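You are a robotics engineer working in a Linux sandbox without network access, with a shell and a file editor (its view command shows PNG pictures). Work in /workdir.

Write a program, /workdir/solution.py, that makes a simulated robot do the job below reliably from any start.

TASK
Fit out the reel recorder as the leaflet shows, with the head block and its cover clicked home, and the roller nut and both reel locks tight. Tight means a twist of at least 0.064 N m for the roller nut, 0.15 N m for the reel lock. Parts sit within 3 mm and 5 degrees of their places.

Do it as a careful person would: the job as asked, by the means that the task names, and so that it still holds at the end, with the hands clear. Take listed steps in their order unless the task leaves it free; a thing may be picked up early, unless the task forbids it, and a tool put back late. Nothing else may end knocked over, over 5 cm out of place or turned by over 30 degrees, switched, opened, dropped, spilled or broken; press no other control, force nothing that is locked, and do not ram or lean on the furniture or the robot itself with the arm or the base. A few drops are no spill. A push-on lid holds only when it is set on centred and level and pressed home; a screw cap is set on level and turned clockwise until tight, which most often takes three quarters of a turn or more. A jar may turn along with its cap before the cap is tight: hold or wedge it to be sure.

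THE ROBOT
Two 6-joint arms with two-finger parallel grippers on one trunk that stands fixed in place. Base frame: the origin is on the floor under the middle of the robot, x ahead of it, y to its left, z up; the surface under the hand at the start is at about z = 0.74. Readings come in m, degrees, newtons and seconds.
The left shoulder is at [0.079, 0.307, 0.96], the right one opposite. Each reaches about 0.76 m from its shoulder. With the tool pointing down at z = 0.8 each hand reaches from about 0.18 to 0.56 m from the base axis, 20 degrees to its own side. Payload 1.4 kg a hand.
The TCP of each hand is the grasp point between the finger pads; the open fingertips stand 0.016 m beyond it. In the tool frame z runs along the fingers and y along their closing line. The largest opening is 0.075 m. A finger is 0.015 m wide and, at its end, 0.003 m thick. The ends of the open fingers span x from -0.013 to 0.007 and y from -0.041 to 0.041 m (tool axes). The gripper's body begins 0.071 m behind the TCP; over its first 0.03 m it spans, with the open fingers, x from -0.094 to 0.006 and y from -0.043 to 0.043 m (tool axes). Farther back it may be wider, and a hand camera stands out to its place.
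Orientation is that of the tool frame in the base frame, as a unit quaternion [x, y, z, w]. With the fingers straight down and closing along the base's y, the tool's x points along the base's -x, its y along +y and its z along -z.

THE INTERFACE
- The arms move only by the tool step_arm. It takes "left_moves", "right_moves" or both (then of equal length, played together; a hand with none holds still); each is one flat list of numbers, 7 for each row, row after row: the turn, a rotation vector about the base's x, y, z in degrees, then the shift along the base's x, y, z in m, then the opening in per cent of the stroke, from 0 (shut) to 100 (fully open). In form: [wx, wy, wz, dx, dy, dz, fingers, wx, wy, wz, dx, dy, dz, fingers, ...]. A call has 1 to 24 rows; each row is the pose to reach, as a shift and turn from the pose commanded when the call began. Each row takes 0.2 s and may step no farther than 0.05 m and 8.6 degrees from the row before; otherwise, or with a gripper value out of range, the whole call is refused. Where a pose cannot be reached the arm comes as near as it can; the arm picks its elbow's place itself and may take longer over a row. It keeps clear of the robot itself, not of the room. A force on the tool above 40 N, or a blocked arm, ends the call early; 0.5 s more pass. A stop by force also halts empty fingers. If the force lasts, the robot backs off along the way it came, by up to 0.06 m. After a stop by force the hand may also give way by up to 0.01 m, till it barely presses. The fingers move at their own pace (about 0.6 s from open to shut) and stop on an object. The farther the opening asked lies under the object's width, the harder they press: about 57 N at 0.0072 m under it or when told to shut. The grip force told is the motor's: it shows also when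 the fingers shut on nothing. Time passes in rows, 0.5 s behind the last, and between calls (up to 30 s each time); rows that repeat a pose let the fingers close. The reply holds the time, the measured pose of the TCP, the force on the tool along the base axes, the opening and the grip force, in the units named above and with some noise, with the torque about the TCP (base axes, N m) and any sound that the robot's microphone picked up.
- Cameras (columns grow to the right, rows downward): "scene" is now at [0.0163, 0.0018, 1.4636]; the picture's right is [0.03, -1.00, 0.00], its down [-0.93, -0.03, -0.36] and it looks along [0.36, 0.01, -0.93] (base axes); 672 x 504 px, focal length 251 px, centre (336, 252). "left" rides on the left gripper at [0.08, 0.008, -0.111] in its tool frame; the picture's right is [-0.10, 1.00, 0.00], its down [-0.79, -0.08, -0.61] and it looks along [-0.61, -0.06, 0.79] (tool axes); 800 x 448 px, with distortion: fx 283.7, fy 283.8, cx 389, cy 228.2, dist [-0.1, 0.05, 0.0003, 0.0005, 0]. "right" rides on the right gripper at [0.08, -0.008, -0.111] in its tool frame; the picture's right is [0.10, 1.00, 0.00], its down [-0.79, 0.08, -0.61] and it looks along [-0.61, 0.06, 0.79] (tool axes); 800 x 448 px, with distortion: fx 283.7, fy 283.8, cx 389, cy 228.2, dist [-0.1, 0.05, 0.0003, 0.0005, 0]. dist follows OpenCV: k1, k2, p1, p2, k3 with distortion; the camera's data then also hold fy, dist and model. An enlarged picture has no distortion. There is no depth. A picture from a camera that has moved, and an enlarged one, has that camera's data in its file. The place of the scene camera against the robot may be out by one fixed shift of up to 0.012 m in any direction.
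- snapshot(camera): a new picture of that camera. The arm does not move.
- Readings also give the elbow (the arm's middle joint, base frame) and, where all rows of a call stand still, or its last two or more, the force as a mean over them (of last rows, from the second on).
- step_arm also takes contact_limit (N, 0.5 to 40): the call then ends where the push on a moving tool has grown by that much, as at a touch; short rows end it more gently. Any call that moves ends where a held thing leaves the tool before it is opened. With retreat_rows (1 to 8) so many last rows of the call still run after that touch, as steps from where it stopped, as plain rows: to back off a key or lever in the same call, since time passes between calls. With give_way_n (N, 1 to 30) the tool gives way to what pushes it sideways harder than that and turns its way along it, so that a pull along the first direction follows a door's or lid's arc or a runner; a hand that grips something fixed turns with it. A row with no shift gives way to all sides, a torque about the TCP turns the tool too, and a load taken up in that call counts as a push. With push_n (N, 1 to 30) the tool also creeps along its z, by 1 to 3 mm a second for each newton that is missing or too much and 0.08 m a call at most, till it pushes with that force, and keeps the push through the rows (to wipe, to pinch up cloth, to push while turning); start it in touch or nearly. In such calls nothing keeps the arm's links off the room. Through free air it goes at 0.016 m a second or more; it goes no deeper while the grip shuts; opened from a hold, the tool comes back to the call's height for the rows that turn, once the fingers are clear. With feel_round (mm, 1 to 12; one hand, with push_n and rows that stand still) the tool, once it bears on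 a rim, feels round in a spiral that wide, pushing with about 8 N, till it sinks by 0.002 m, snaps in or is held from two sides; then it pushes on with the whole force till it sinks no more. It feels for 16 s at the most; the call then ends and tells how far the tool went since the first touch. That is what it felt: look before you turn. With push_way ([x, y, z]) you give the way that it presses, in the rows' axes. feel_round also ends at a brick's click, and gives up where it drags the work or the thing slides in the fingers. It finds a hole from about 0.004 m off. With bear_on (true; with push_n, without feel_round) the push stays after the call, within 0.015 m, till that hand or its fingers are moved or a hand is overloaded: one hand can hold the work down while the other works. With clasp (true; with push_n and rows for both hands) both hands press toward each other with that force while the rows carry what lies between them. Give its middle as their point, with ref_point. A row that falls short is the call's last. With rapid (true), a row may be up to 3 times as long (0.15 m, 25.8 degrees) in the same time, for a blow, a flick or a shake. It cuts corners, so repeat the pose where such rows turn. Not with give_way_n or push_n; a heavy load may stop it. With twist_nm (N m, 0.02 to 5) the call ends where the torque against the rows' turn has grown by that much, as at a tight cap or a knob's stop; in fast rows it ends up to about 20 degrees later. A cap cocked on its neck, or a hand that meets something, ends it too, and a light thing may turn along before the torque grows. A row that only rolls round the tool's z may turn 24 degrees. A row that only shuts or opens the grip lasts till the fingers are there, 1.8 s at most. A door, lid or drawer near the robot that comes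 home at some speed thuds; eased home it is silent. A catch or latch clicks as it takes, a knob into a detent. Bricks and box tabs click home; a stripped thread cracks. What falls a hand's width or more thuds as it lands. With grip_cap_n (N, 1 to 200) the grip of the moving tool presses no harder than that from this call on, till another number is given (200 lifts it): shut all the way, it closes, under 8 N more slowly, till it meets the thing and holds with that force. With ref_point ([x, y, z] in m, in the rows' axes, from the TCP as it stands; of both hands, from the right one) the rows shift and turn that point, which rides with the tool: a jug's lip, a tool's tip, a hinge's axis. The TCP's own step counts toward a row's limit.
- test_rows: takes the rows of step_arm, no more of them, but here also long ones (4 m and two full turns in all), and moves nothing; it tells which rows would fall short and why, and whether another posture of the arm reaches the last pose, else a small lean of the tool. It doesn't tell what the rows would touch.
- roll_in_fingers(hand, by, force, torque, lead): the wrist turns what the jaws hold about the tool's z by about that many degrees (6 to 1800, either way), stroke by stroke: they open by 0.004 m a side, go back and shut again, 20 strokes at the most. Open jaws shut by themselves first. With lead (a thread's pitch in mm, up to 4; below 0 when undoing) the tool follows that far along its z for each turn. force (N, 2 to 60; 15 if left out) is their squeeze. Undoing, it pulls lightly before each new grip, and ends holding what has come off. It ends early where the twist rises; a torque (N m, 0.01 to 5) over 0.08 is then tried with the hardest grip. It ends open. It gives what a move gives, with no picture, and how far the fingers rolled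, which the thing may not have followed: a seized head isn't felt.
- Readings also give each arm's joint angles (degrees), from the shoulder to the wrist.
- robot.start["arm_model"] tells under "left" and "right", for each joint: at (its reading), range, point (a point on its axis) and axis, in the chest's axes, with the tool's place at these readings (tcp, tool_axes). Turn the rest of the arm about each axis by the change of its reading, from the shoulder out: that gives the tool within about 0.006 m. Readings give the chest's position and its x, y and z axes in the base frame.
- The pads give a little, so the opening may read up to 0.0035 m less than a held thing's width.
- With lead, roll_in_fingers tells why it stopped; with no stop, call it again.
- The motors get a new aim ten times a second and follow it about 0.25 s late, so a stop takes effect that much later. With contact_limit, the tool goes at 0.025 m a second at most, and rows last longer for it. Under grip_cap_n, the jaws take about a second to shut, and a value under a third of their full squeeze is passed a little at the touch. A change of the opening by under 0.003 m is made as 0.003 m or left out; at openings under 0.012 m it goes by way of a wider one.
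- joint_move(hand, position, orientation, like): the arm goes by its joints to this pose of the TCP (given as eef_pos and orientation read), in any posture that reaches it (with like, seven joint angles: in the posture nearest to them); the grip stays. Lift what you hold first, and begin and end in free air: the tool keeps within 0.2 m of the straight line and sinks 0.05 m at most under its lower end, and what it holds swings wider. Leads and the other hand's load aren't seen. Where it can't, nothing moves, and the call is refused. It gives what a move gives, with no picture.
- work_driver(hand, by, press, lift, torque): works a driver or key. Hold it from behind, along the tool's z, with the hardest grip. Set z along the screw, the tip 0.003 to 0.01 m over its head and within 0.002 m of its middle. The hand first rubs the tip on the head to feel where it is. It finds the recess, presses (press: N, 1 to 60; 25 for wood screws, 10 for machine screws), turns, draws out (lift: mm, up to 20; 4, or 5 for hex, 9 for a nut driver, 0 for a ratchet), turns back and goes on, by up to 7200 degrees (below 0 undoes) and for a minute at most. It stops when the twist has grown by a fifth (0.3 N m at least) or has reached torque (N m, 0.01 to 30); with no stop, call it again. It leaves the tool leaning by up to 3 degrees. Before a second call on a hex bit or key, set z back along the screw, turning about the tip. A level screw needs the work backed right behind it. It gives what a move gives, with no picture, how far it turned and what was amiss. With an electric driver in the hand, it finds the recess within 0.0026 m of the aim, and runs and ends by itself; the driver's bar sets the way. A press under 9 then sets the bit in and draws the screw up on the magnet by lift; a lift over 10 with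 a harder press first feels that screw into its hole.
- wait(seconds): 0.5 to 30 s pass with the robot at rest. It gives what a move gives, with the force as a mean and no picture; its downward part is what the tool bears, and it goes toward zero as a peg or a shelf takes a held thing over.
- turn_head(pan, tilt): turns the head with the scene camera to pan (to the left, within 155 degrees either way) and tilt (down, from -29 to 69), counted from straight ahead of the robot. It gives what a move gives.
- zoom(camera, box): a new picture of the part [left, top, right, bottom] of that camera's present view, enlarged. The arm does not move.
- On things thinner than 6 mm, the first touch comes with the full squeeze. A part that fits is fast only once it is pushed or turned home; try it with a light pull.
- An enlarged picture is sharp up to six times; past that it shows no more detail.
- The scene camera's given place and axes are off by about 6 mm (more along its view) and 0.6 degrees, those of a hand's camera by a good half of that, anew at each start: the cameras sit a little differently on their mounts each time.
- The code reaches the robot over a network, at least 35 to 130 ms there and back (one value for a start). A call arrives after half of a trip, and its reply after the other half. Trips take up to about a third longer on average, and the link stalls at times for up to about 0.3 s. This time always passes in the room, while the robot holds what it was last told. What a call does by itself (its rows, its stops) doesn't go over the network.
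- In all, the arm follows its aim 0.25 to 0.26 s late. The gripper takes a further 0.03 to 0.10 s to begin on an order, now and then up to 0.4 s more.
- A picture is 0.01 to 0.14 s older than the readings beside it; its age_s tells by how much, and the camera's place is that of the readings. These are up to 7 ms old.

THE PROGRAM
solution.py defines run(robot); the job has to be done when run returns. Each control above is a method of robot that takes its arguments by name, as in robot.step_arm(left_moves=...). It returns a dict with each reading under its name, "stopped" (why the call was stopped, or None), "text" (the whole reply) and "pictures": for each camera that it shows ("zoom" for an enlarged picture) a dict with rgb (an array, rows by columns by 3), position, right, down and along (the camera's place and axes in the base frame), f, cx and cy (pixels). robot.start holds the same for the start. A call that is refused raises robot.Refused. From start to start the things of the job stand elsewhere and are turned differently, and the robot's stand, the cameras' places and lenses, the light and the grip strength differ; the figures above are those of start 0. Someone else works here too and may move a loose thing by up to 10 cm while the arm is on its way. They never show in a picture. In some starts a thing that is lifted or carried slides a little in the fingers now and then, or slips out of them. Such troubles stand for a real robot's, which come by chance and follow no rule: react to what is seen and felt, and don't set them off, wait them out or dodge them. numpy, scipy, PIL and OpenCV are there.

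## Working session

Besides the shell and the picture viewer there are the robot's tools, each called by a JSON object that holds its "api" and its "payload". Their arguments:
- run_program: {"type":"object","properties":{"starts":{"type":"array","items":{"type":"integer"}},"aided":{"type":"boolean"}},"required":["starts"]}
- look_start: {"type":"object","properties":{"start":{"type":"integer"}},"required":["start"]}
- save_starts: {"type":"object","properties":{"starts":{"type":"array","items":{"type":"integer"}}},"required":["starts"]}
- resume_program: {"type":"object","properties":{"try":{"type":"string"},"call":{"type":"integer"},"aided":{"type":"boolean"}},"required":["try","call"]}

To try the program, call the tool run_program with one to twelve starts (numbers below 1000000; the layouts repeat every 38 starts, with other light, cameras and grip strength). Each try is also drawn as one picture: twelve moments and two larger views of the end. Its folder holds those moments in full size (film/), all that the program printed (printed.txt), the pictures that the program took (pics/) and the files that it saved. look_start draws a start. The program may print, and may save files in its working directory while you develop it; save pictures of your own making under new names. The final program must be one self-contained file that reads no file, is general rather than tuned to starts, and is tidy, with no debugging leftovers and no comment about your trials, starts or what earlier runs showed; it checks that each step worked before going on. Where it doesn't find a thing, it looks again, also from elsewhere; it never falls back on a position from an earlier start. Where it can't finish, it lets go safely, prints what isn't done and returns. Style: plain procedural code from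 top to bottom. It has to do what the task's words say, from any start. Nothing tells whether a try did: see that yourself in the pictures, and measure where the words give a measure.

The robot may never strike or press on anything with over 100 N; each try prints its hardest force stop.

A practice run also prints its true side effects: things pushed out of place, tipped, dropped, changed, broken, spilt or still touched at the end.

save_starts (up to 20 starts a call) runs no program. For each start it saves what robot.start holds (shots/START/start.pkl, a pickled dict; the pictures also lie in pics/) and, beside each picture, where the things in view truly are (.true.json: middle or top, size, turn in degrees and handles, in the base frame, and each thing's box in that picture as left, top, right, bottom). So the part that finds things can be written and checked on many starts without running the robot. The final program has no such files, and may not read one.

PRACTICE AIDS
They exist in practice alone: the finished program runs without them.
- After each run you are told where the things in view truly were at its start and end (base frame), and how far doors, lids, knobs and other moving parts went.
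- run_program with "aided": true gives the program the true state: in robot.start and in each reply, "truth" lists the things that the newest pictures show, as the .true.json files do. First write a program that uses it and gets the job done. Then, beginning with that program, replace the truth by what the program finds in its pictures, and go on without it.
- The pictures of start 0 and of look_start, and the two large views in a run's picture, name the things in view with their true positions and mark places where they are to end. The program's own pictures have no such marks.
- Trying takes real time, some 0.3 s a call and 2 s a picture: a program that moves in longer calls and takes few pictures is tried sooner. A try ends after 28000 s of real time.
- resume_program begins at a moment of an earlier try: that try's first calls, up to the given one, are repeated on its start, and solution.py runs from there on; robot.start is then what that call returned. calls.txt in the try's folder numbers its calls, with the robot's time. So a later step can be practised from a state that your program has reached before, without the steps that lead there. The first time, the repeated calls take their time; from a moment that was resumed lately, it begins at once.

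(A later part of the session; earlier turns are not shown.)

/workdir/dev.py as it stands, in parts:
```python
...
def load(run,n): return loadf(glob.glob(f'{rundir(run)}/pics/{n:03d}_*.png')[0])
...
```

```bash
cd /workdir && cat tmp/parts.py tmp/blk.py tmp/fing.py tmp/fitk.py tmp/cal.py pfit.py; cat shots/0/*.true.json | head -c 5000; ls shots/0 shots/0/*
```

```text
import sys; sys.path.insert(0,'/workdir')
from dev import *
def ortho(v,P,z,hw,hh,k):
    x,y=np.meshgrid((np.arange(2*hw*k)+.5)/k-hw,hh-(np.arange(2*hh*k)+.5)/k)
    u=pixels(v,apply(P,np.stack([x,y,np.full_like(x,z)],-1)*MM)); im=colours_at(v.raw,u); im=(255*(im/255.)**0.7).astype('u1')
    for a in range(-hw,hw+1):
        if a%5==0:
            cv2.line(im,((a+hw)*k,0),((a+hw)*k,2*hh*k if a==0 else 14 if a%10==0 else 7),(0,0,255),1)
    for a in range(-hh,hh+1):
        if a%5==0: cv2.line(im,(0,(a+hh)*k),(2*hw*k if a==0 else 14 if a%10==0 else 7,(a+hh)*k),(0,0,255),1)
    return im
S={'lock':([drum(0,0,[(14.3,0),(14.3,18)]),loop(circle(0,0,14.2,18)),loop(circle(0,0,4.2,18))],18),
'nut':([drum(0,0,[(10,0),(10,14)]),loop(circle(0,0,10,14)),loop(circle(0,0,3.2,14))],14),
'guide':([drum(0,0,[(11,0),(11,3)]),drum(0,0,[(11,13),(11,16)]),loop(circle(0,0,3.2,16))],16),
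'pinch':([drum(0,0,[(14,0),(14,12)]),loop(circle(0,0,6.5,12)),loop(circle(0,0,3.2,12))],12),
'block':([slab(0,0,30,11,0,19),loop(rectangle(0,0,30,11,19))],19),
'cover':([slab(0,0,39.5,20.5,0,32)],32),
'reel':([drum(0,0,[(63.5,0),(63.5,12)],0,64),loop(circle(0,0,4.2,12))],12)}
J=[('lock',3,(.315,.295,107)),('nut',49,(.473,-.45,74)),('guide',45,(.387,-.423,0)),('pinch',6,(.453,.251,64)),('block',11,(.484,.422,107)),('cover',53,(.451,-.344,-54)),('reel',59,(.393,-.19,-130)),('reel',17,(.629,.41,-160))]
ims=[];ov=[]
for n,k,(x,y,a) in J:
    v=load(4,k); sh,top=S[n]; P=inv(v.pose)@upright(x,y,0.745,a*DEG)
    c=scan(v,sh,P,0.016,0.001,np.array([-6,-3,0,3,6])*DEG if n in('block','cover') else (0,))
    f=max([refine([v],sh,p,[.01]*3+[.03,.03,.05 if n in('block','cover') else 1e-4],(),(4,3,2,1.5,1,.6,.4)) for p in c],key=lambda f:f.share)
    print(n,round(f.share,2),tw(v.pose@f.pose))
    hw,kk={'block':(40,10),'cover':(50,8),'reel':(70,5)}.get(n,(20,10)); ims.append(ortho(v,f.pose,top,hw,{'block':20,'cover':25}.get(n,hw),kk)); ov.append(draw(v,sh,f.pose))
    pickle.dump(f.pose,open(f'/workdir/tmp/pose_{k}.pkl','wb'))
W=np.zeros((1500,1600,3),'u1')
for i in range(4): W[:400,400*i:400*i+400]=ims[i]
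W[400:800,:800]=ims[4];W[400:800,800:]=ims[5];W[800:,:700]=ims[6];W[800:,800:1500]=ims[7]
cv2.imwrite('/workdir/tmp/m1.png',W[:,:,::-1]); sheet(ov,3,w=533)
import sys; sys.path.insert(0,'/workdir')
from pfit import *
def block(p):
    b,f,h,r1,r2,L=p
    return [slab(0,(b-f)/2,L,(b+f)/2,0,h,0),loop(circle(-20,0,r1,h,16),1),loop(circle(20,0,r2,h,16),1),loop(rectangle(0,(b-f)/2,L,(b+f)/2,h))]
p0=[11.5,9.5,19,3.3,2.3,30]; items=[]
for k in (11,14):
    v=load(4,k); P=inv(v.pose)@upright(.484,.422,0.745,107*DEG); sh=block(p0)
    c=scan(v,sh,P,0.016,0.001,np.array([-6,-3,0,3,6])*DEG)
    f=max([refine([v],sh,p,[.01]*3+[.03,.03,.05],(),(6,4,3,2,1.5,1)) for p in c],key=lambda f:f.share)
    items.append(dict(views=[v],pose=f.pose,spread=[.02]*3+[.05]*3))
p=pfit(block,p0,[2,2,2,1,1,1],items,12,1.5)
ims=[draw(d['views'][0],block(p),d['pose']) for d in items]
for d in items: print(tw(d['views'][0].pose@d['pose']))
def guide(p):
    h1,h2,rw,c,rh=p
    return [drum(0,0,[(11,0),(11,h1-c),(11-c,h1)]),drum(0,0,[(rw,h1),(rw,h2)]),drum(0,0,[(11-c,h2),(11,h2+c),(11,16-c),(11-c,16)]),loop(circle(0,0,rh,16,20),0)]
p0=[3.5,12.5,9,.6,3.2]; items=[]
for k,xy in ((45,(.387,-.423)),(21,(.553,.243)),(7,(.553,.243))):
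    v=load(4,k); P=inv(v.pose)@upright(*xy,0.745); sh=guide(p0)
    c=scan(v,sh,P,0.025,0.001)
    f=max([refine([v],sh,p,[.01]*3+[.03,.03,1e-4],(),(4,3,2,1.5,1)) for p in c],key=lambda f:f.share)
    items.append(dict(views=[v],pose=f.pose,spread=[.02]*3+[.05]*2+[1e-4]))
p=pfit(guide,p0,[2,2,2,.3,1],items,10,0.7)
ims+=[draw(d['views'][0],guide(p),d['pose']) for d in items[:2]]
sheet(ims)
import sys; sys.path.insert(0,'/workdir')
from dev import *
def fingers(opening,p):
    t0,t1,t2,b0,b1,b2,t3,b3,zk=p
    half=opening/MM/2; sh=[]
    for s in (-1,1):
        lv=[(16,6,b0,t0),(14.5,7,b1,t1),(zk,7,b2,t2),(-30,7,b3,t3)]
        for a,d in ((lv[:3],1),(lv[2:],1),([lv[3],(-70,7,-90,30)],None)):
            sh.append(solid([[(x,s*(half+y),z) for z,f,b,t in a for x in (f,b) for y in (0,t)]],d))
    return sh
p0=np.array([1.8,2.6,6.8,-5,-7.3,-27,15,-45,-9.])
D=[]
for i in range(20):
    s=pickle.load(open(f'shots/{i}/start.pkl','rb'))
    for h in HANDS:
        v=prepare(s['pictures'][h]); D.append((i,h,v,inv(v.pose)@readpose(s,h),s[h+'_opening']))
for h in HANDS:
    t=np.array([to_twist(inv(d[3])) for d in D if d[1]==h]); print(h,np.round(t.mean(0),5).tolist(),t.std(0)*1000)
NOM={h:from_twist(np.array([to_twist(inv(d[3])) for d in D if d[1]==h]).mean(0)) for h in HANDS}
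def fit(p,init=None):
    out=[]; sh=fingers(0.075,p)
    for k,(i,h,v,P,o) in enumerate(D):
        P=inv(NOM[h]); sp=[.004]*3+[.003]*3
        f=refine([v],sh,P if init is None else init[k].pose,sp,(),(14,10,6,4,2.5,1.5,1) if init is None else (2,1),prior=P); out.append(f)
    return out
out=fit(p0); p=p0
for it in range(6):
    sh=fingers(0.075,p); obs=[]
    # residual fields by re-projection of the outline under changed parameters
    A=[];b=[]
    for (i,h,v,P,o),f in zip(D,out):
        e=outline(v,sh,f.pose,(),3); off,stg=find_edges(v,e,3); ok=stg>0.3
        J=[]
        for k in range(len(p)):
            q=p.copy(); q[k]+=0.3; e2=outline(v,fingers(0.075,q),f.pose,(),0.3)
            j=np.argmin(((e.spots[:,None]-e2.spots[None])**2).sum(2),1); J.append(np.clip(((e2.spots[j]-e.spots)*e.normals).sum(1)/0.3,-3,3))
        J=np.array(J).T[ok]; r=off[ok]; w=1/(1+(r/0.7)**2)
        Jt=np.array([((pixels(v,apply(f.pose@shift(*u*1e-4),e.points))-e.spots)*e.normals).sum(1)*10 for u in np.eye(3)]).T[ok]
        A.append((J*w[:,None],Jt*w[:,None],r*w,tw(NOM[h]@f.pose)[:3]))
    n=len(p); N=n+3*len(A); H=np.zeros((N,N)); g=np.zeros(N)
    for k,(J,Jt,r,t) in enumerate(A):
        idx=np.r_[:n,n+3*k:n+3*k+3]; JJ=np.c_[J,Jt]; H[np.ix_(idx,idx)]+=JJ.T@JJ; g[idx]+=JJ.T@r
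    H[:n,:n]+=np.eye(n)*2; g[:n]+=2*(p0-p); H+=np.eye(N)*1e-3
    d=np.linalg.solve(H,g); p=p+d[:n]; out=fit(p,out); print(p,np.mean([f.share for f in out]))
T=np.array([tw(inv(NOM[d[1]])@np.eye(4))*0+tw(inv(NOM[d[1]]@f.pose)) for d,f in zip(D,out)])
print('mean',T.mean(0),'std',T.std(0))
for d,f,t in zip(D,out,T):
    if d[0] in (0,9,3) or f.share<0.8: print(d[0],d[1],round(f.share,2),t)
sh=fingers(0.075,p); ims=[]
for k in (0,1,18,19):
    im=np.clip(D[k][2].rgb,0,255).astype('u1')[160:300,260:540]; im=cv2.resize(im,None,fx=3,fy=3,interpolation=cv2.INTER_CUBIC)
    for u in outline(D[k][2],sh,out[k].pose,(),2).spots: cv2.circle(im,(int((u[0]-260+.5)*3),int((u[1]-160+.5)*3)),1,(255,0,0),-1)
    ims.append(im)
sheet(ims)
import sys; sys.path.insert(0,'/workdir')
from dev import *
from kin0 import Kin,rq
for run in ['6_0','6_9','6_3']:
    st,out=pickle.load(open(f'/workdir/tmp/cal_{run}.pkl','rb'))
    rec=[t for t in st['truth'] if t['name']=='reel recorder'][0]
    K={h:Kin(st,h) for h in HANDS}; D=[]; last={}
    for h,r,cam,b in out:
        tool=readpose(r,h); q=K[h].ik(tool,rq(r,h)); M,J=K[h].fk(q,True)
        s=np.sign(np.round((q-last.get(h,K[h].q0))/0.02)); last[h]=q
        if b.share>0.6: D.append((h,q,inv(M)@cam,b.pose,s,J))
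    for mode in ('off','off+grav','off+back','off+grav+back'):
        def res(z,full=False):
            REC=upright(rec['centre'][0]+z[0],rec['centre'][1]+z[1],0.81,rec['yaw']*DEG+z[2]); R=[]
            for h,q,mount,P,s,J in D:
                a=z[3:].reshape(2,24)[HANDS.index(h)]
                dq=a[:6]+('grav' in mode)*a[12:18]*J[2]+('back' in mode)*a[18:24]*s
                M=K[h].fk(q+dq)
                meas=REC@inv(P)@inv(mount)@inv(from_twist(a[6:12]))
                R.append(tw(inv(M)@meas))
            R=np.array(R)
            if full: return R
            sg=np.r_[[3*DEG]*6,[.003]*3,[.4*DEG]*3,[5*DEG]*6,[1*DEG]*6]
            return np.r_[(R/[.4,.4,.4,.15,.15,.1]).ravel(),z[:3]/[.0004,.0004,.3*DEG],z[3:]/np.r_[sg,sg]]
        z=least_squares(res,np.zeros(51),x_scale=0.01).x
        print(run,mode,'rms',res(z,True).std(0))
        if mode in('off','off+grav+back'):
          for a in z[3:].reshape(2,24): print('   off',a[:6]/DEG,'mount',a[6:9]*1000,a[9:12]/DEG,*(('grav',a[12:18]/DEG,'back',a[18:]/DEG) if mode!='off' else ()))
import sys; sys.path.insert(0,'/workdir')
from dev import *
for run in sys.argv[1:]:
    d=rundir(run); L=pickle.load(open(d+'/log.pkl','rb')); st=pickle.load(open(d+'/start.pkl','rb'))
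    rec=[t for t in st['truth'] if t['name']=='reel recorder'][0]; REC=upright(*rec['centre'][:2],0.81,rec['yaw']*DEG)
    files=[f for f in sorted(glob.glob(d+'/pics/*.png')) if 'zoom' not in f and '000_' not in f]
    reads=[L[i-1][1] for i in range(len(L)) if L[i][0]=='snap']
    out=[];ims=[]
    for f,r in zip(files,reads):
        h='left' if 'left' in f else 'right'; v=loadf(f); tool=readpose(r,h)
        bl=placed(hand_shape(r[h+'_opening']),inv(v.pose)@tool); P=inv(v.pose)@REC; t0=time.time()
        c=scan(v,DECK,P,0.03,0.003,np.arange(-6,7,3)*DEG,bl)
        fits=[refine([v],DECK,p,[.02]*3+[.08]*3,bl,(10,8,6,4,2.5,1.5,1)) for p in c]
        if not fits: continue
        b=max(fits,key=lambda x:x.share)
        true_cam=REC@inv(b.pose); E=inv(tool)@true_cam@inv(v.pose)@tool
        print(f[-13:],round(b.share,2),b.count,tw(E),np.round(b.doubt*[1e3,1e3,1e3,57,57,57],2),r[h+'_joint angles'],round(time.time()-t0,1))
        out.append((h,r,v.pose,b)); ims.append(draw(v,DECK,b.pose,bl))
    pickle.dump((st,out),open(f'/workdir/tmp/cal_{run}.pkl','wb'))
sheet(ims[5:25:4]+ims[-1:],2)
from dev import *
def pfit(fn,p0,sig,items,iters=8,reach=1.0):
    """items: list of dict(views,pose,spread,blockers)"""
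    p0=np.array(p0,float); p=p0.copy(); n=len(p)
    for it in range(iters):
        sh=fn(p); N=n+6*len(items); H=np.zeros((N,N)); g=np.zeros(N); shs=[fn(p+0.1*np.eye(n)[k]) for k in range(n)]; sc=[]
        for k,d in enumerate(items):
            d.setdefault('prior',d['pose']); bl=d.get('blockers',())
            idx=np.r_[:n,n+6*k:n+6*k+6]; ok_=[]
            for v in d['views']:
                e=outline(v,sh,d['pose'],bl,3); span=max(1.5,reach*v.focal[0]/284*(2 if it<iters//2 else 1)); r,stg=find_edges(v,e,span); J=[]
                for s2 in shs:
                    e2=outline(v,s2,d['pose'],bl,0.4); j=np.argmin(((e.spots[:,None]-e2.spots[None])**2).sum(2)+100*(1-e.normals@e2.normals.T),1)
                    J.append(np.clip(((e2.spots[j]-e.spots)*e2.normals[j]).sum(1)/0.1,-v.focal[0]/80,v.focal[0]/80))
                Jt=[((pixels(v,apply(d['pose']@from_twist(u*1e-5),e.points))-e.spots)*e.normals).sum(1)/1e-5 for u in np.eye(6)]
                JJ=np.array(J+Jt).T; w=np.tanh(stg/.15)*(stg>.04)/(1+(r/(span/2.5))**2)**2
                H[np.ix_(idx,idx)]+=JJ.T@(JJ*w[:,None]); g[idx]+=JJ.T@(w*r); ok_+=list((np.abs(r)<0.8+v.focal[0]/1200)&(stg>.04))
            I=1/np.square(d['spread']); H[idx[n:],idx[n:]]+=I; g[idx[n:]]-=I*to_twist(inv(d['prior'])@d['pose']); sc.append(np.mean(ok_))
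        I=1/np.square(sig); H[np.arange(n),np.arange(n)]+=I; g[:n]+=I*(p0-p)
        x=np.linalg.solve(H,g); p=p+x[:n]
        for k,d in enumerate(items): d['pose']=d['pose']@from_twist(x[n+6*k:n+6*k+6])
    print('p',p,'share',np.array(sc)); return p
shots/0/start.pkl

shots/0:
pics
start.pkl

shots/0/pics:
000_left.json
000_left.png
000_left.true.json
000_right.json
000_right.png
000_right.true.json
000_scene.json
000_scene.png
000_scene.true.jsoncat: 'shots/0/*.true.json': No such file or directory
```

View /workdir/start0/pics/000_scene.png

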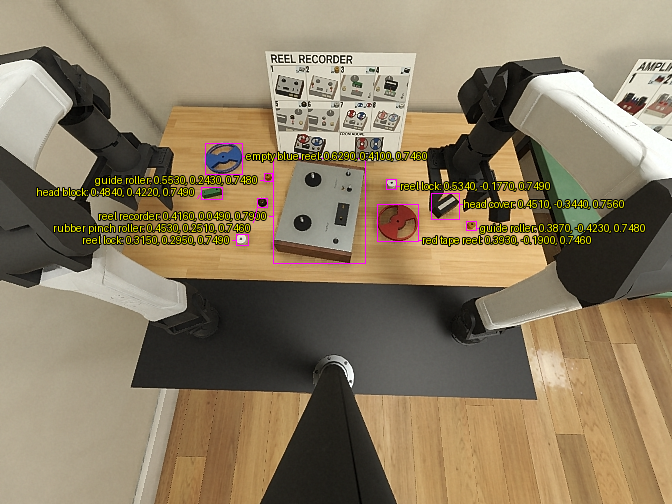

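View /workdir/tmp/sheet0.png

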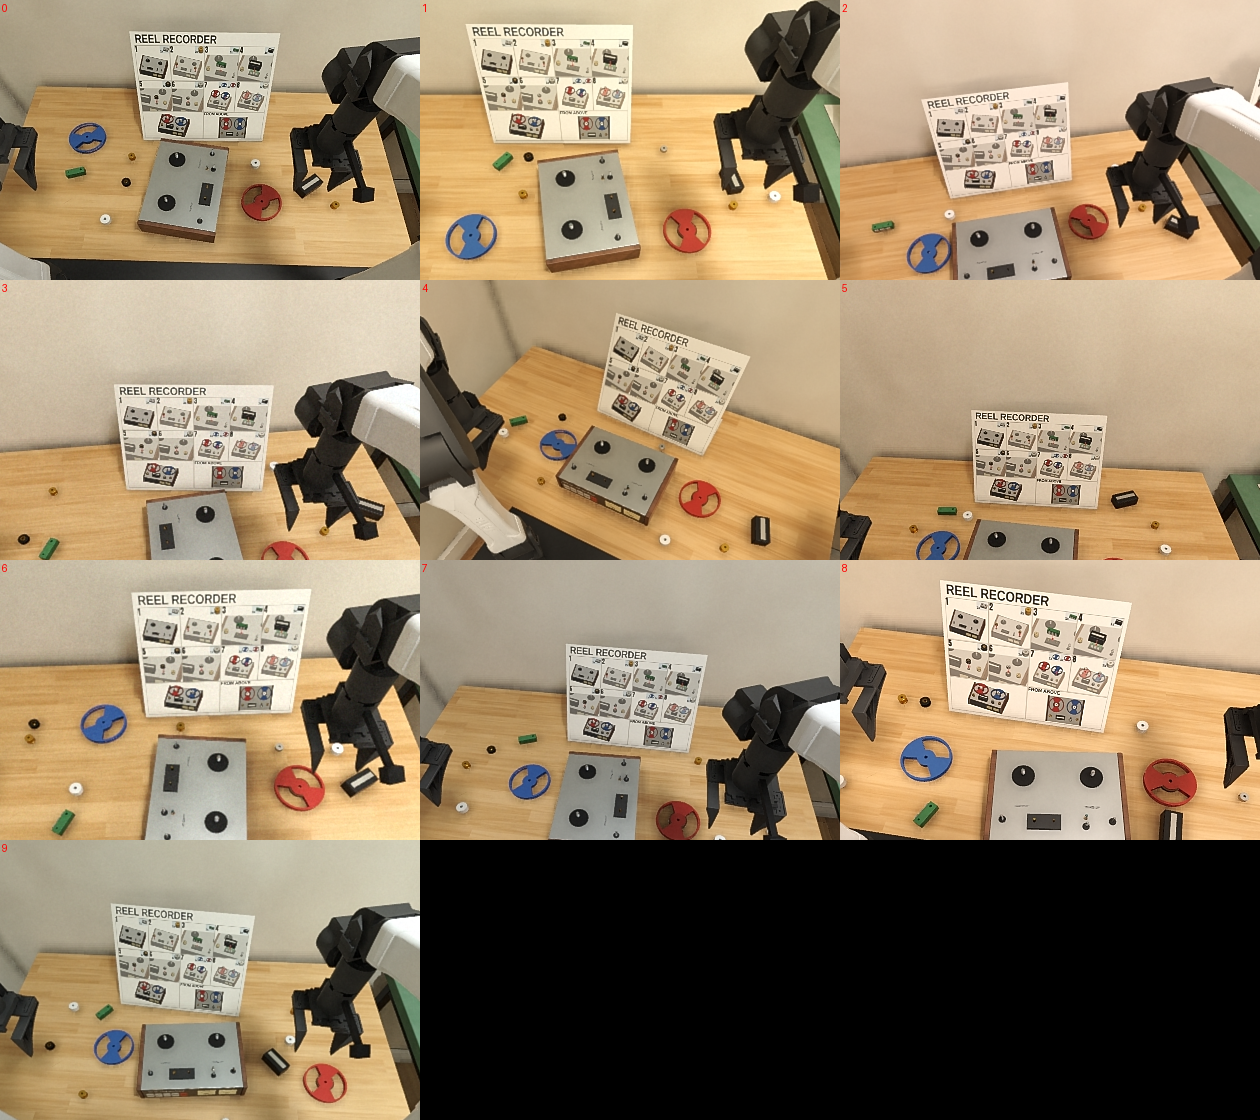

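View /workdir/tmp/sheet1.png

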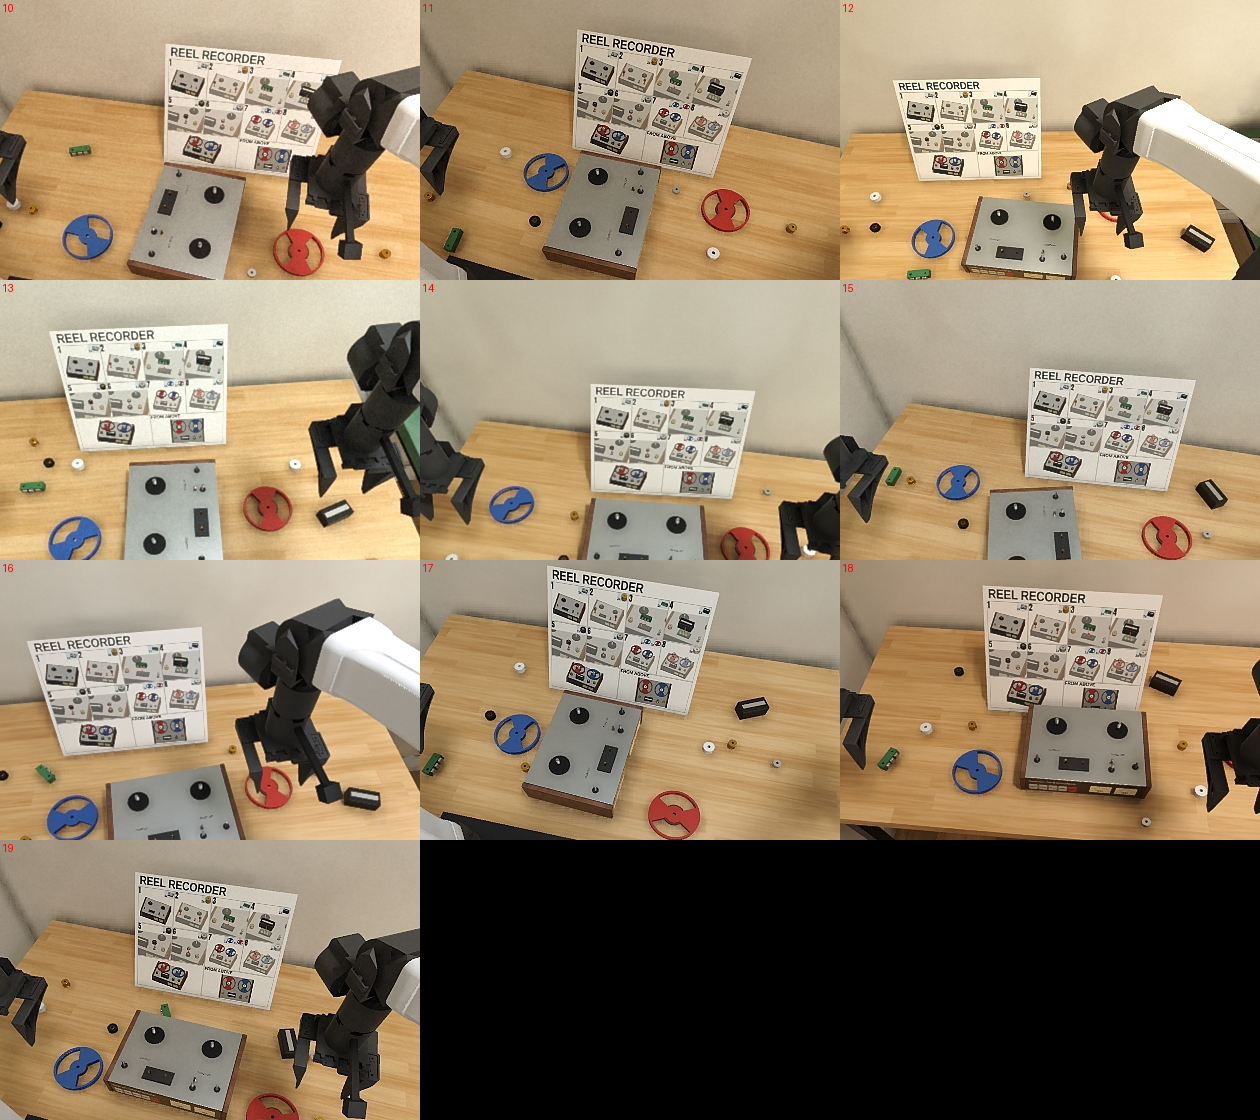

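```bash
cd /workdir && cat shots/0/pics/000_scene.true.json | head -c 2500; python3 - <<'E'
import pickle,json,glob,numpy as np
s=pickle.load(open('shots/0/start.pkl','rb'))
print({k:v for k,v in s.items() if k not in('pictures','text')})
for i in range(20):
    T={}
    for f in glob.glob(f'shots/{i}/pics/*.true.json'):
        d=json.load(open(f))
        d=d if isinstance(d,list) else d.get('things',d)
        for t in d: T[(t['name'],round(t['centre'][0],3),round(t['centre'][1],3))]=t
    print(i,' | '.join(f"{k[0].split()[-1][:5]} {k[1]:.2f} {k[2]:.2f}"+(f" {t['yaw']:.0f}" if k[0].split()[-1] in('recorder','block','cover') else '') for k,t in sorted(T.items())))
E
```

```text
{"time_s": 0.0, "things": [{"name": "reel recorder", "centre": [0.416, 0.049, 0.79], "size": [0.306, 0.224, 0.101], "yaw": -8.0, "tilt": 0, "foot_top_z": [0.74, 0.841], "box": [273, 158, 365, 263]}, {"name": "guide roller", "centre": [0.553, 0.243, 0.748], "size": [0.023, 0.022, 0.016], "yaw": -3.0, "tilt": 0, "foot_top_z": [0.74, 0.756], "box": [264, 173, 272, 181]}, {"name": "guide roller", "centre": [0.387, -0.423, 0.748], "size": [0.023, 0.022, 0.016], "yaw": -52.0, "tilt": 0, "foot_top_z": [0.74, 0.756], "box": [466, 221, 476, 230]}, {"name": "rubber pinch roller", "centre": [0.453, 0.251, 0.746], "size": [0.029, 0.028, 0.012], "yaw": 64.0, "tilt": 0, "foot_top_z": [0.74, 0.752], "box": [257, 198, 267, 207]}, {"name": "red tape reel", "centre": [0.393, -0.19, 0.746], "size": [0.127, 0.127, 0.012], "yaw": -130.0, "tilt": 0, "foot_top_z": [0.74, 0.752], "box": [377, 204, 418, 241]}, {"name": "empty blue reel", "centre": [0.629, 0.41, 0.746], "size": [0.127, 0.127, 0.012], "yaw": -160.0, "tilt": 0, "foot_top_z": [0.74, 0.752], "box": [205, 143, 242, 174]}, {"name": "head block", "centre": [0.484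, 0.422, 0.749], "size": [0.06, 0.026, 0.019], "yaw": 107.0, "tilt": 0, "foot_top_z": [0.74, 0.759], "box": [201, 187, 222, 199]}, {"name": "head cover", "centre": [0.451, -0.344, 0.756], "size": [0.079, 0.041, 0.032], "yaw": -54.0, "tilt": 0, "foot_top_z": [0.74, 0.772], "box": [431, 193, 459, 219]}, {"name": "roller nut", "centre": [0.473, -0.45, 0.747], "size": [0.021, 0.02, 0.014], "yaw": 74.0, "tilt": 0, "foot_top_z": [0.74, 0.754]}, {"name": "reel lock", "centre": [0.315, 0.295, 0.749], "size": [0.03, 0.029, 0.018], "yaw": 107.0, "tilt": 0, "foot_top_z": [0.74, 0.758], "box": [236, 234, 248, 245]}, {"name": "reel lock", "centre": [0.534, -0.177, 0.749], "size": [0.03, 0.029, 0.018], "yaw": -104.0, "tilt": 0, "foot_top_z": [0.74, 0.758], "box": [386, 179, 396, 189]}]}{'stopped': None, 'clock': 0.0, 'left_eef_pos': [0.2911, 0.411, 0.9868], 'left_orientation': [-0.005, 1.0, 0.0, -0.011], 'left_ft_force': [-0.3, 0.7, 0.4], 'left_ft_torque': [0.0, 0.0, -0.02], 'left_opening': 0.0749, 'left_grip_force': 0.1, 'left_joint angles': [-21.8, 6.4, 0.0, 96.5, 78.2, 90.5, -21.2], 'left_elbow': [0.1061, 0.3179, 1.2221], 'right_eef_pos': [0.3096, -0.244, 0.9879], 'right_orientation': [-0.002, 1.0, 0.005, 0.001], 'right_ft_force': [0.1, -0.7, 0.9], 'right_ft_torque': [0.0, 0.0, -0.01], 'right_opening': 0.0749, 'right_grip_force': 0.0, 'right_joint angles': [10.5, 5.7, 0.0, 96.9, 77.3, 89.4, 10.3], 'right_elbow': [0.105, -0.292, 1.2231], 'chest position': [0.0, -0.0002, 0.96], 'chest axes': [[1.0, -0.0004, 0.0], [0.0004, 1.0, 0.0], [0.0, 0.0, 1.0]], 'head pan, tilt': [1.7, 68.8], 'arm_model': {'left': {'at': [-21.82, 6.37, 0.01, 96.54, 78.23, 90.46, -21.18], 'range': [[-148.0, 173.0], [-88.0, 118.0], [0.0, 0.0], [2.0, 175.0], [-88.0, 88.0], [2.0, 178.0], [-118.0, 118.0]], 'point': [[0.06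, 0.3, -0.0409], [0.0786, 0.3074, 0.0], [0.0786, 0.3074, 0.0], [0.1057, 0.3183, 0.2624], [0.3399, 0.4121, 0.2662], [0.3752, 0.4262, 0.1914], [0.3378, 0.4115, 0.1569]], 'axis': [[0.0, 0.0, -1.0], [-0.3718, 0.9283, 0.0], [0.0, 0.0, 0.0], [-0.3718, 0.9283, 0.0], [-0.3718, 0.9283, 0.0], [0.9282, 0.3717, -0.0198], [0.0214, -0.0001, 0.9998]], 'slides': [False, False, False, False, False, False, False], 'tcp': [0.291, 0.4111, 0.0268], 'tool_axes': [[-0.9997, -0.0111, 0.0214], [-0.0111, 0.9999, 0.0003], [-0.0214, 0.0001, -0.9998]]}, 'right': {'at': [10.53, 5.66, 0.0, 96.88, 77.28, 89.38, 10.29], 'range': [[-148.0, 173.0], [-88.0, 118.0], [0.0, 0.0], [2.0, 175.0], [-88.0, 88.0], [2.0, 178.0], [-118.0, 118.0]], 'point': [[0.06, -0.3, -0.0409], [0.0797, -0.2963, 0.0], [0.0797, -0.2963, 0.0], [0.1053, -0.2916, 0.2627], [0.3532, -0.2455, 0.2681], [0.3923, -0.2383, 0.1942], [0.3535, -0.2451, 0.1588]], 'axis': [[0.0, 0.0, 1.0], [-0.1827, 0.9832, 0.0], [0.0, 0.0, 0.0], [-0.1827, 0.9832, 0.0], [-0.1827, 0.9832, 0.0], [-0.9832, -0.1827, -0.0031], [0.0011, 0.0112, -0.9999]], 'slides': [False, False, False, False, False, False, False], 'tcp': [0.3096, -0.2438, 0.0277], 'tool_axes': [[-1.0, -0.0042, -0.0012], [-0.0042, 0.9999, 0.0112], [0.0011, 0.0112, -0.9999]]}}}
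0 reel 0.63 0.41 | rolle 0.39 -0.42 | rolle 0.55 0.24 | block 0.48 0.42 107 | cover 0.45 -0.34 -54 | reel 0.39 -0.19 | lock 0.32 0.29 | lock 0.53 -0.18 | recor 0.42 0.05 -8 | nut 0.47 -0.45 | rolle 0.45 0.25
1 reel 0.34 0.37 | rolle 0.43 -0.34 | rolle 0.47 0.25 | block 0.59 0.33 143 | cover 0.51 -0.34 -170 | reel 0.35 -0.20 | lock 0.45 -0.45 | lock 0.60 0.61 | recor 0.41 0.07 10 | nut 0.63 -0.16 | rolle 0.60 0.25
2 reel 0.42 0.26 | rolle 0.27 0.33 | rolle 0.46 -0.43 | block 0.54 0.40 -86 | cover 0.36 -0.51 48 | reel 0.44 -0.24 | lock 0.54 0.19 | lock 0.63 -0.39 | recor 0.36 0.02 -90 | rolle 0.34 0.40
3 reel 0.28 0.26 | rolle 0.41 -0.39 | rolle 0.63 0.40 | block 0.43 0.37 158 | cover 0.47 -0.54 60 | reel 0.33 -0.26 | lock 0.34 0.15 | lock 0.66 -0.30 | recor 0.38 -0.02 -176 | nut 0.59 -0.45 | rolle 0.47 0.45
4 reel 0.46 0.51 | rolle 0.30 0.47 | rolle 0.35 -0.11 | block 0.48 0.69 136 | cover 0.44 -0.19 15 | reel 0.47 0.00 | lock 0.30 0.04 | lock 0.41 0.70 | recor 0.42 0.26 -90 | nut 0.60 0.18 | rolle 0.57 0.56
5 reel 0.51 0.36 | rolle 0.57 0.46 | rolle 0.65 -0.31 | block 0.66 0.37 94 | cover 0.75 -0.22 -69 | reel 0.45 -0.17 | lock 0.55 -0.32 | lock 0.64 0.30 | recor 0.46 0.10 -93 | nut 0.40 -0.35 | rolle 0.44 0.65
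6 reel 0.59 0.23 | rolle 0.55 0.43 | rolle 0.57 0.02 | block 0.30 0.31 153 | cover 0.37 -0.44 117 | reel 0.37 -0.28 | lock 0.39 0.28 | lock 0.48 -0.40 | recor 0.34 -0.02 174 | nut 0.49 -0.25 | rolle 0.60 0.43
7 reel 0.50 0.34 | rolle 0.54 0.56 | rolle 0.65 -0.20 | block 0.67 0.39 111 | cover 0.51 -0.31 -94 | reel 0.41 -0.13 | lock 0.36 -0.24 | lock 0.38 0.50 | recor 0.43 0.10 1 | nut 0.41 -0.39 | rolle 0.61 0.50
8 reel 0.40 0.36 | rolle 0.20 -0.21 | rolle 0.57 0.48 | block 0.25 0.32 155 | cover 0.30 -0.24 -4 | reel 0.42 -0.25 | lock 0.30 0.55 | lock 0.58 -0.17 | recor 0.32 0.02 -82 | nut 0.41 -0.42 | rolle 0.57 0.42
9 reel 0.45 0.31 | rolle 0.28 0.37 | rolle 0.63 -0.29 | block 0.59 0.37 142 | cover 0.42 -0.21 39 | reel 0.36 -0.35 | lock 0.50 -0.26 | lock 0.60 0.48 | recor 0.40 0.05 -85 | nut 0.22 -0.05 | rolle 0.44 0.52
10 reel 0.32 0.36 | rolle 0.37 0.53 | rolle 0.40 -0.40 | block 0.59 0.47 -70 | cover 0.24 -0.29 -92 | leafl 0.70 0.01 | reel 0.37 -0.18 | lock 0.38 0.59 | lock 0.54 -0.28 | recor 0.39 0.10 176 | nut 0.29 -0.07 | rolle 0.32 0.61
11 reel 0.49 0.37 | rolle 0.32 0.65 | rolle 0.50 -0.31 | block 0.23 0.52 -174 | cover 0.25 -0.14 3 | reel 0.51 -0.14 | lock 0.37 -0.12 | lock 0.52 0.51 | recor 0.40 0.16 2 | nut 0.53 0.00 | rolle 0.34 0.34
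12 reel 0.41 0.31 | rolle 0.45 0.59 | rolle 0.60 -0.12 | block 0.30 0.33 -85 | cover 0.39 -0.48 48 | reel 0.53 -0.26 | lock 0.27 -0.22 | lock 0.57 0.52 | recor 0.39 0.03 -97 | nut 0.57 0.03 | rolle 0.46 0.50
13 reel 0.33 0.28 | rolle 0.20 -0.44 | rolle 0.65 0.42 | block 0.49 0.40 -90 | cover 0.34 -0.38 -71 | reel 0.37 -0.22 | lock 0.50 -0.32 | lock 0.55 0.29 | recor 0.35 0.03 -2 | nut 0.46 -0.39 | rolle 0.57 0.37
14 reel 0.49 0.41 | rolle 0.25 -0.22 | rolle 0.48 0.22 | block 0.29 0.40 -78 | cover 0.39 -0.39 129 | reel 0.46 -0.26 | lock 0.30 0.50 | lock 0.47 -0.42 | recor 0.41 0.01 -85 | nut 0.66 -0.33 | rolle 0.34 0.21
15 reel 0.56 0.39 | rolle 0.32 -0.22 | rolle 0.53 0.53 | block 0.53 0.59 -177 | cover 0.67 -0.34 -148 | reel 0.50 -0.22 | lock 0.27 0.41 | lock 0.29 -0.12 | recor 0.39 0.12 16 | nut 0.53 -0.32 | rolle 0.42 0.32
16 reel 0.39 0.28 | rolle 0.34 0.39 | rolle 0.56 -0.16 | block 0.54 0.36 42 | cover 0.35 -0.47 -109 | reel 0.42 -0.24 | lock 0.21 -0.18 | lock 0.27 0.24 | recor 0.35 0.02 -85 | nut 0.45 -0.38 | rolle 0.55 0.49
17 reel 0.45 0.41 | rolle 0.35 0.35 | rolle 0.54 -0.18 | block 0.31 0.59 -7 | cover 0.66 -0.23 115 | reel 0.30 -0.06 | lock 0.51 -0.12 | lock 0.68 0.48 | recor 0.42 0.19 -3 | nut 0.50 -0.30 | rolle 0.49 0.50
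18 reel 0.44 0.21 | rolle 0.56 -0.32 | rolle 0.58 0.25 | block 0.45 0.45 -19 | cover 0.78 -0.29 -116 | reel 0.56 -0.48 | lock 0.43 -0.35 | lock 0.56 0.37 | recor 0.51 -0.06 -90 | nut 0.33 -0.21 | rolle 0.78 0.33
19 reel 0.34 0.44 | rolle 0.35 -0.19 | rolle 0.60 0.61 | block 0.57 0.27 -150 | cover 0.56 -0.08 18 | reel 0.33 -0.08 | lock 0.43 -0.27 | lock 0.49 0.64 | recor 0.41 0.18 -91 | nut 0.54 -0.16 | rolle 0.48 0.41
```

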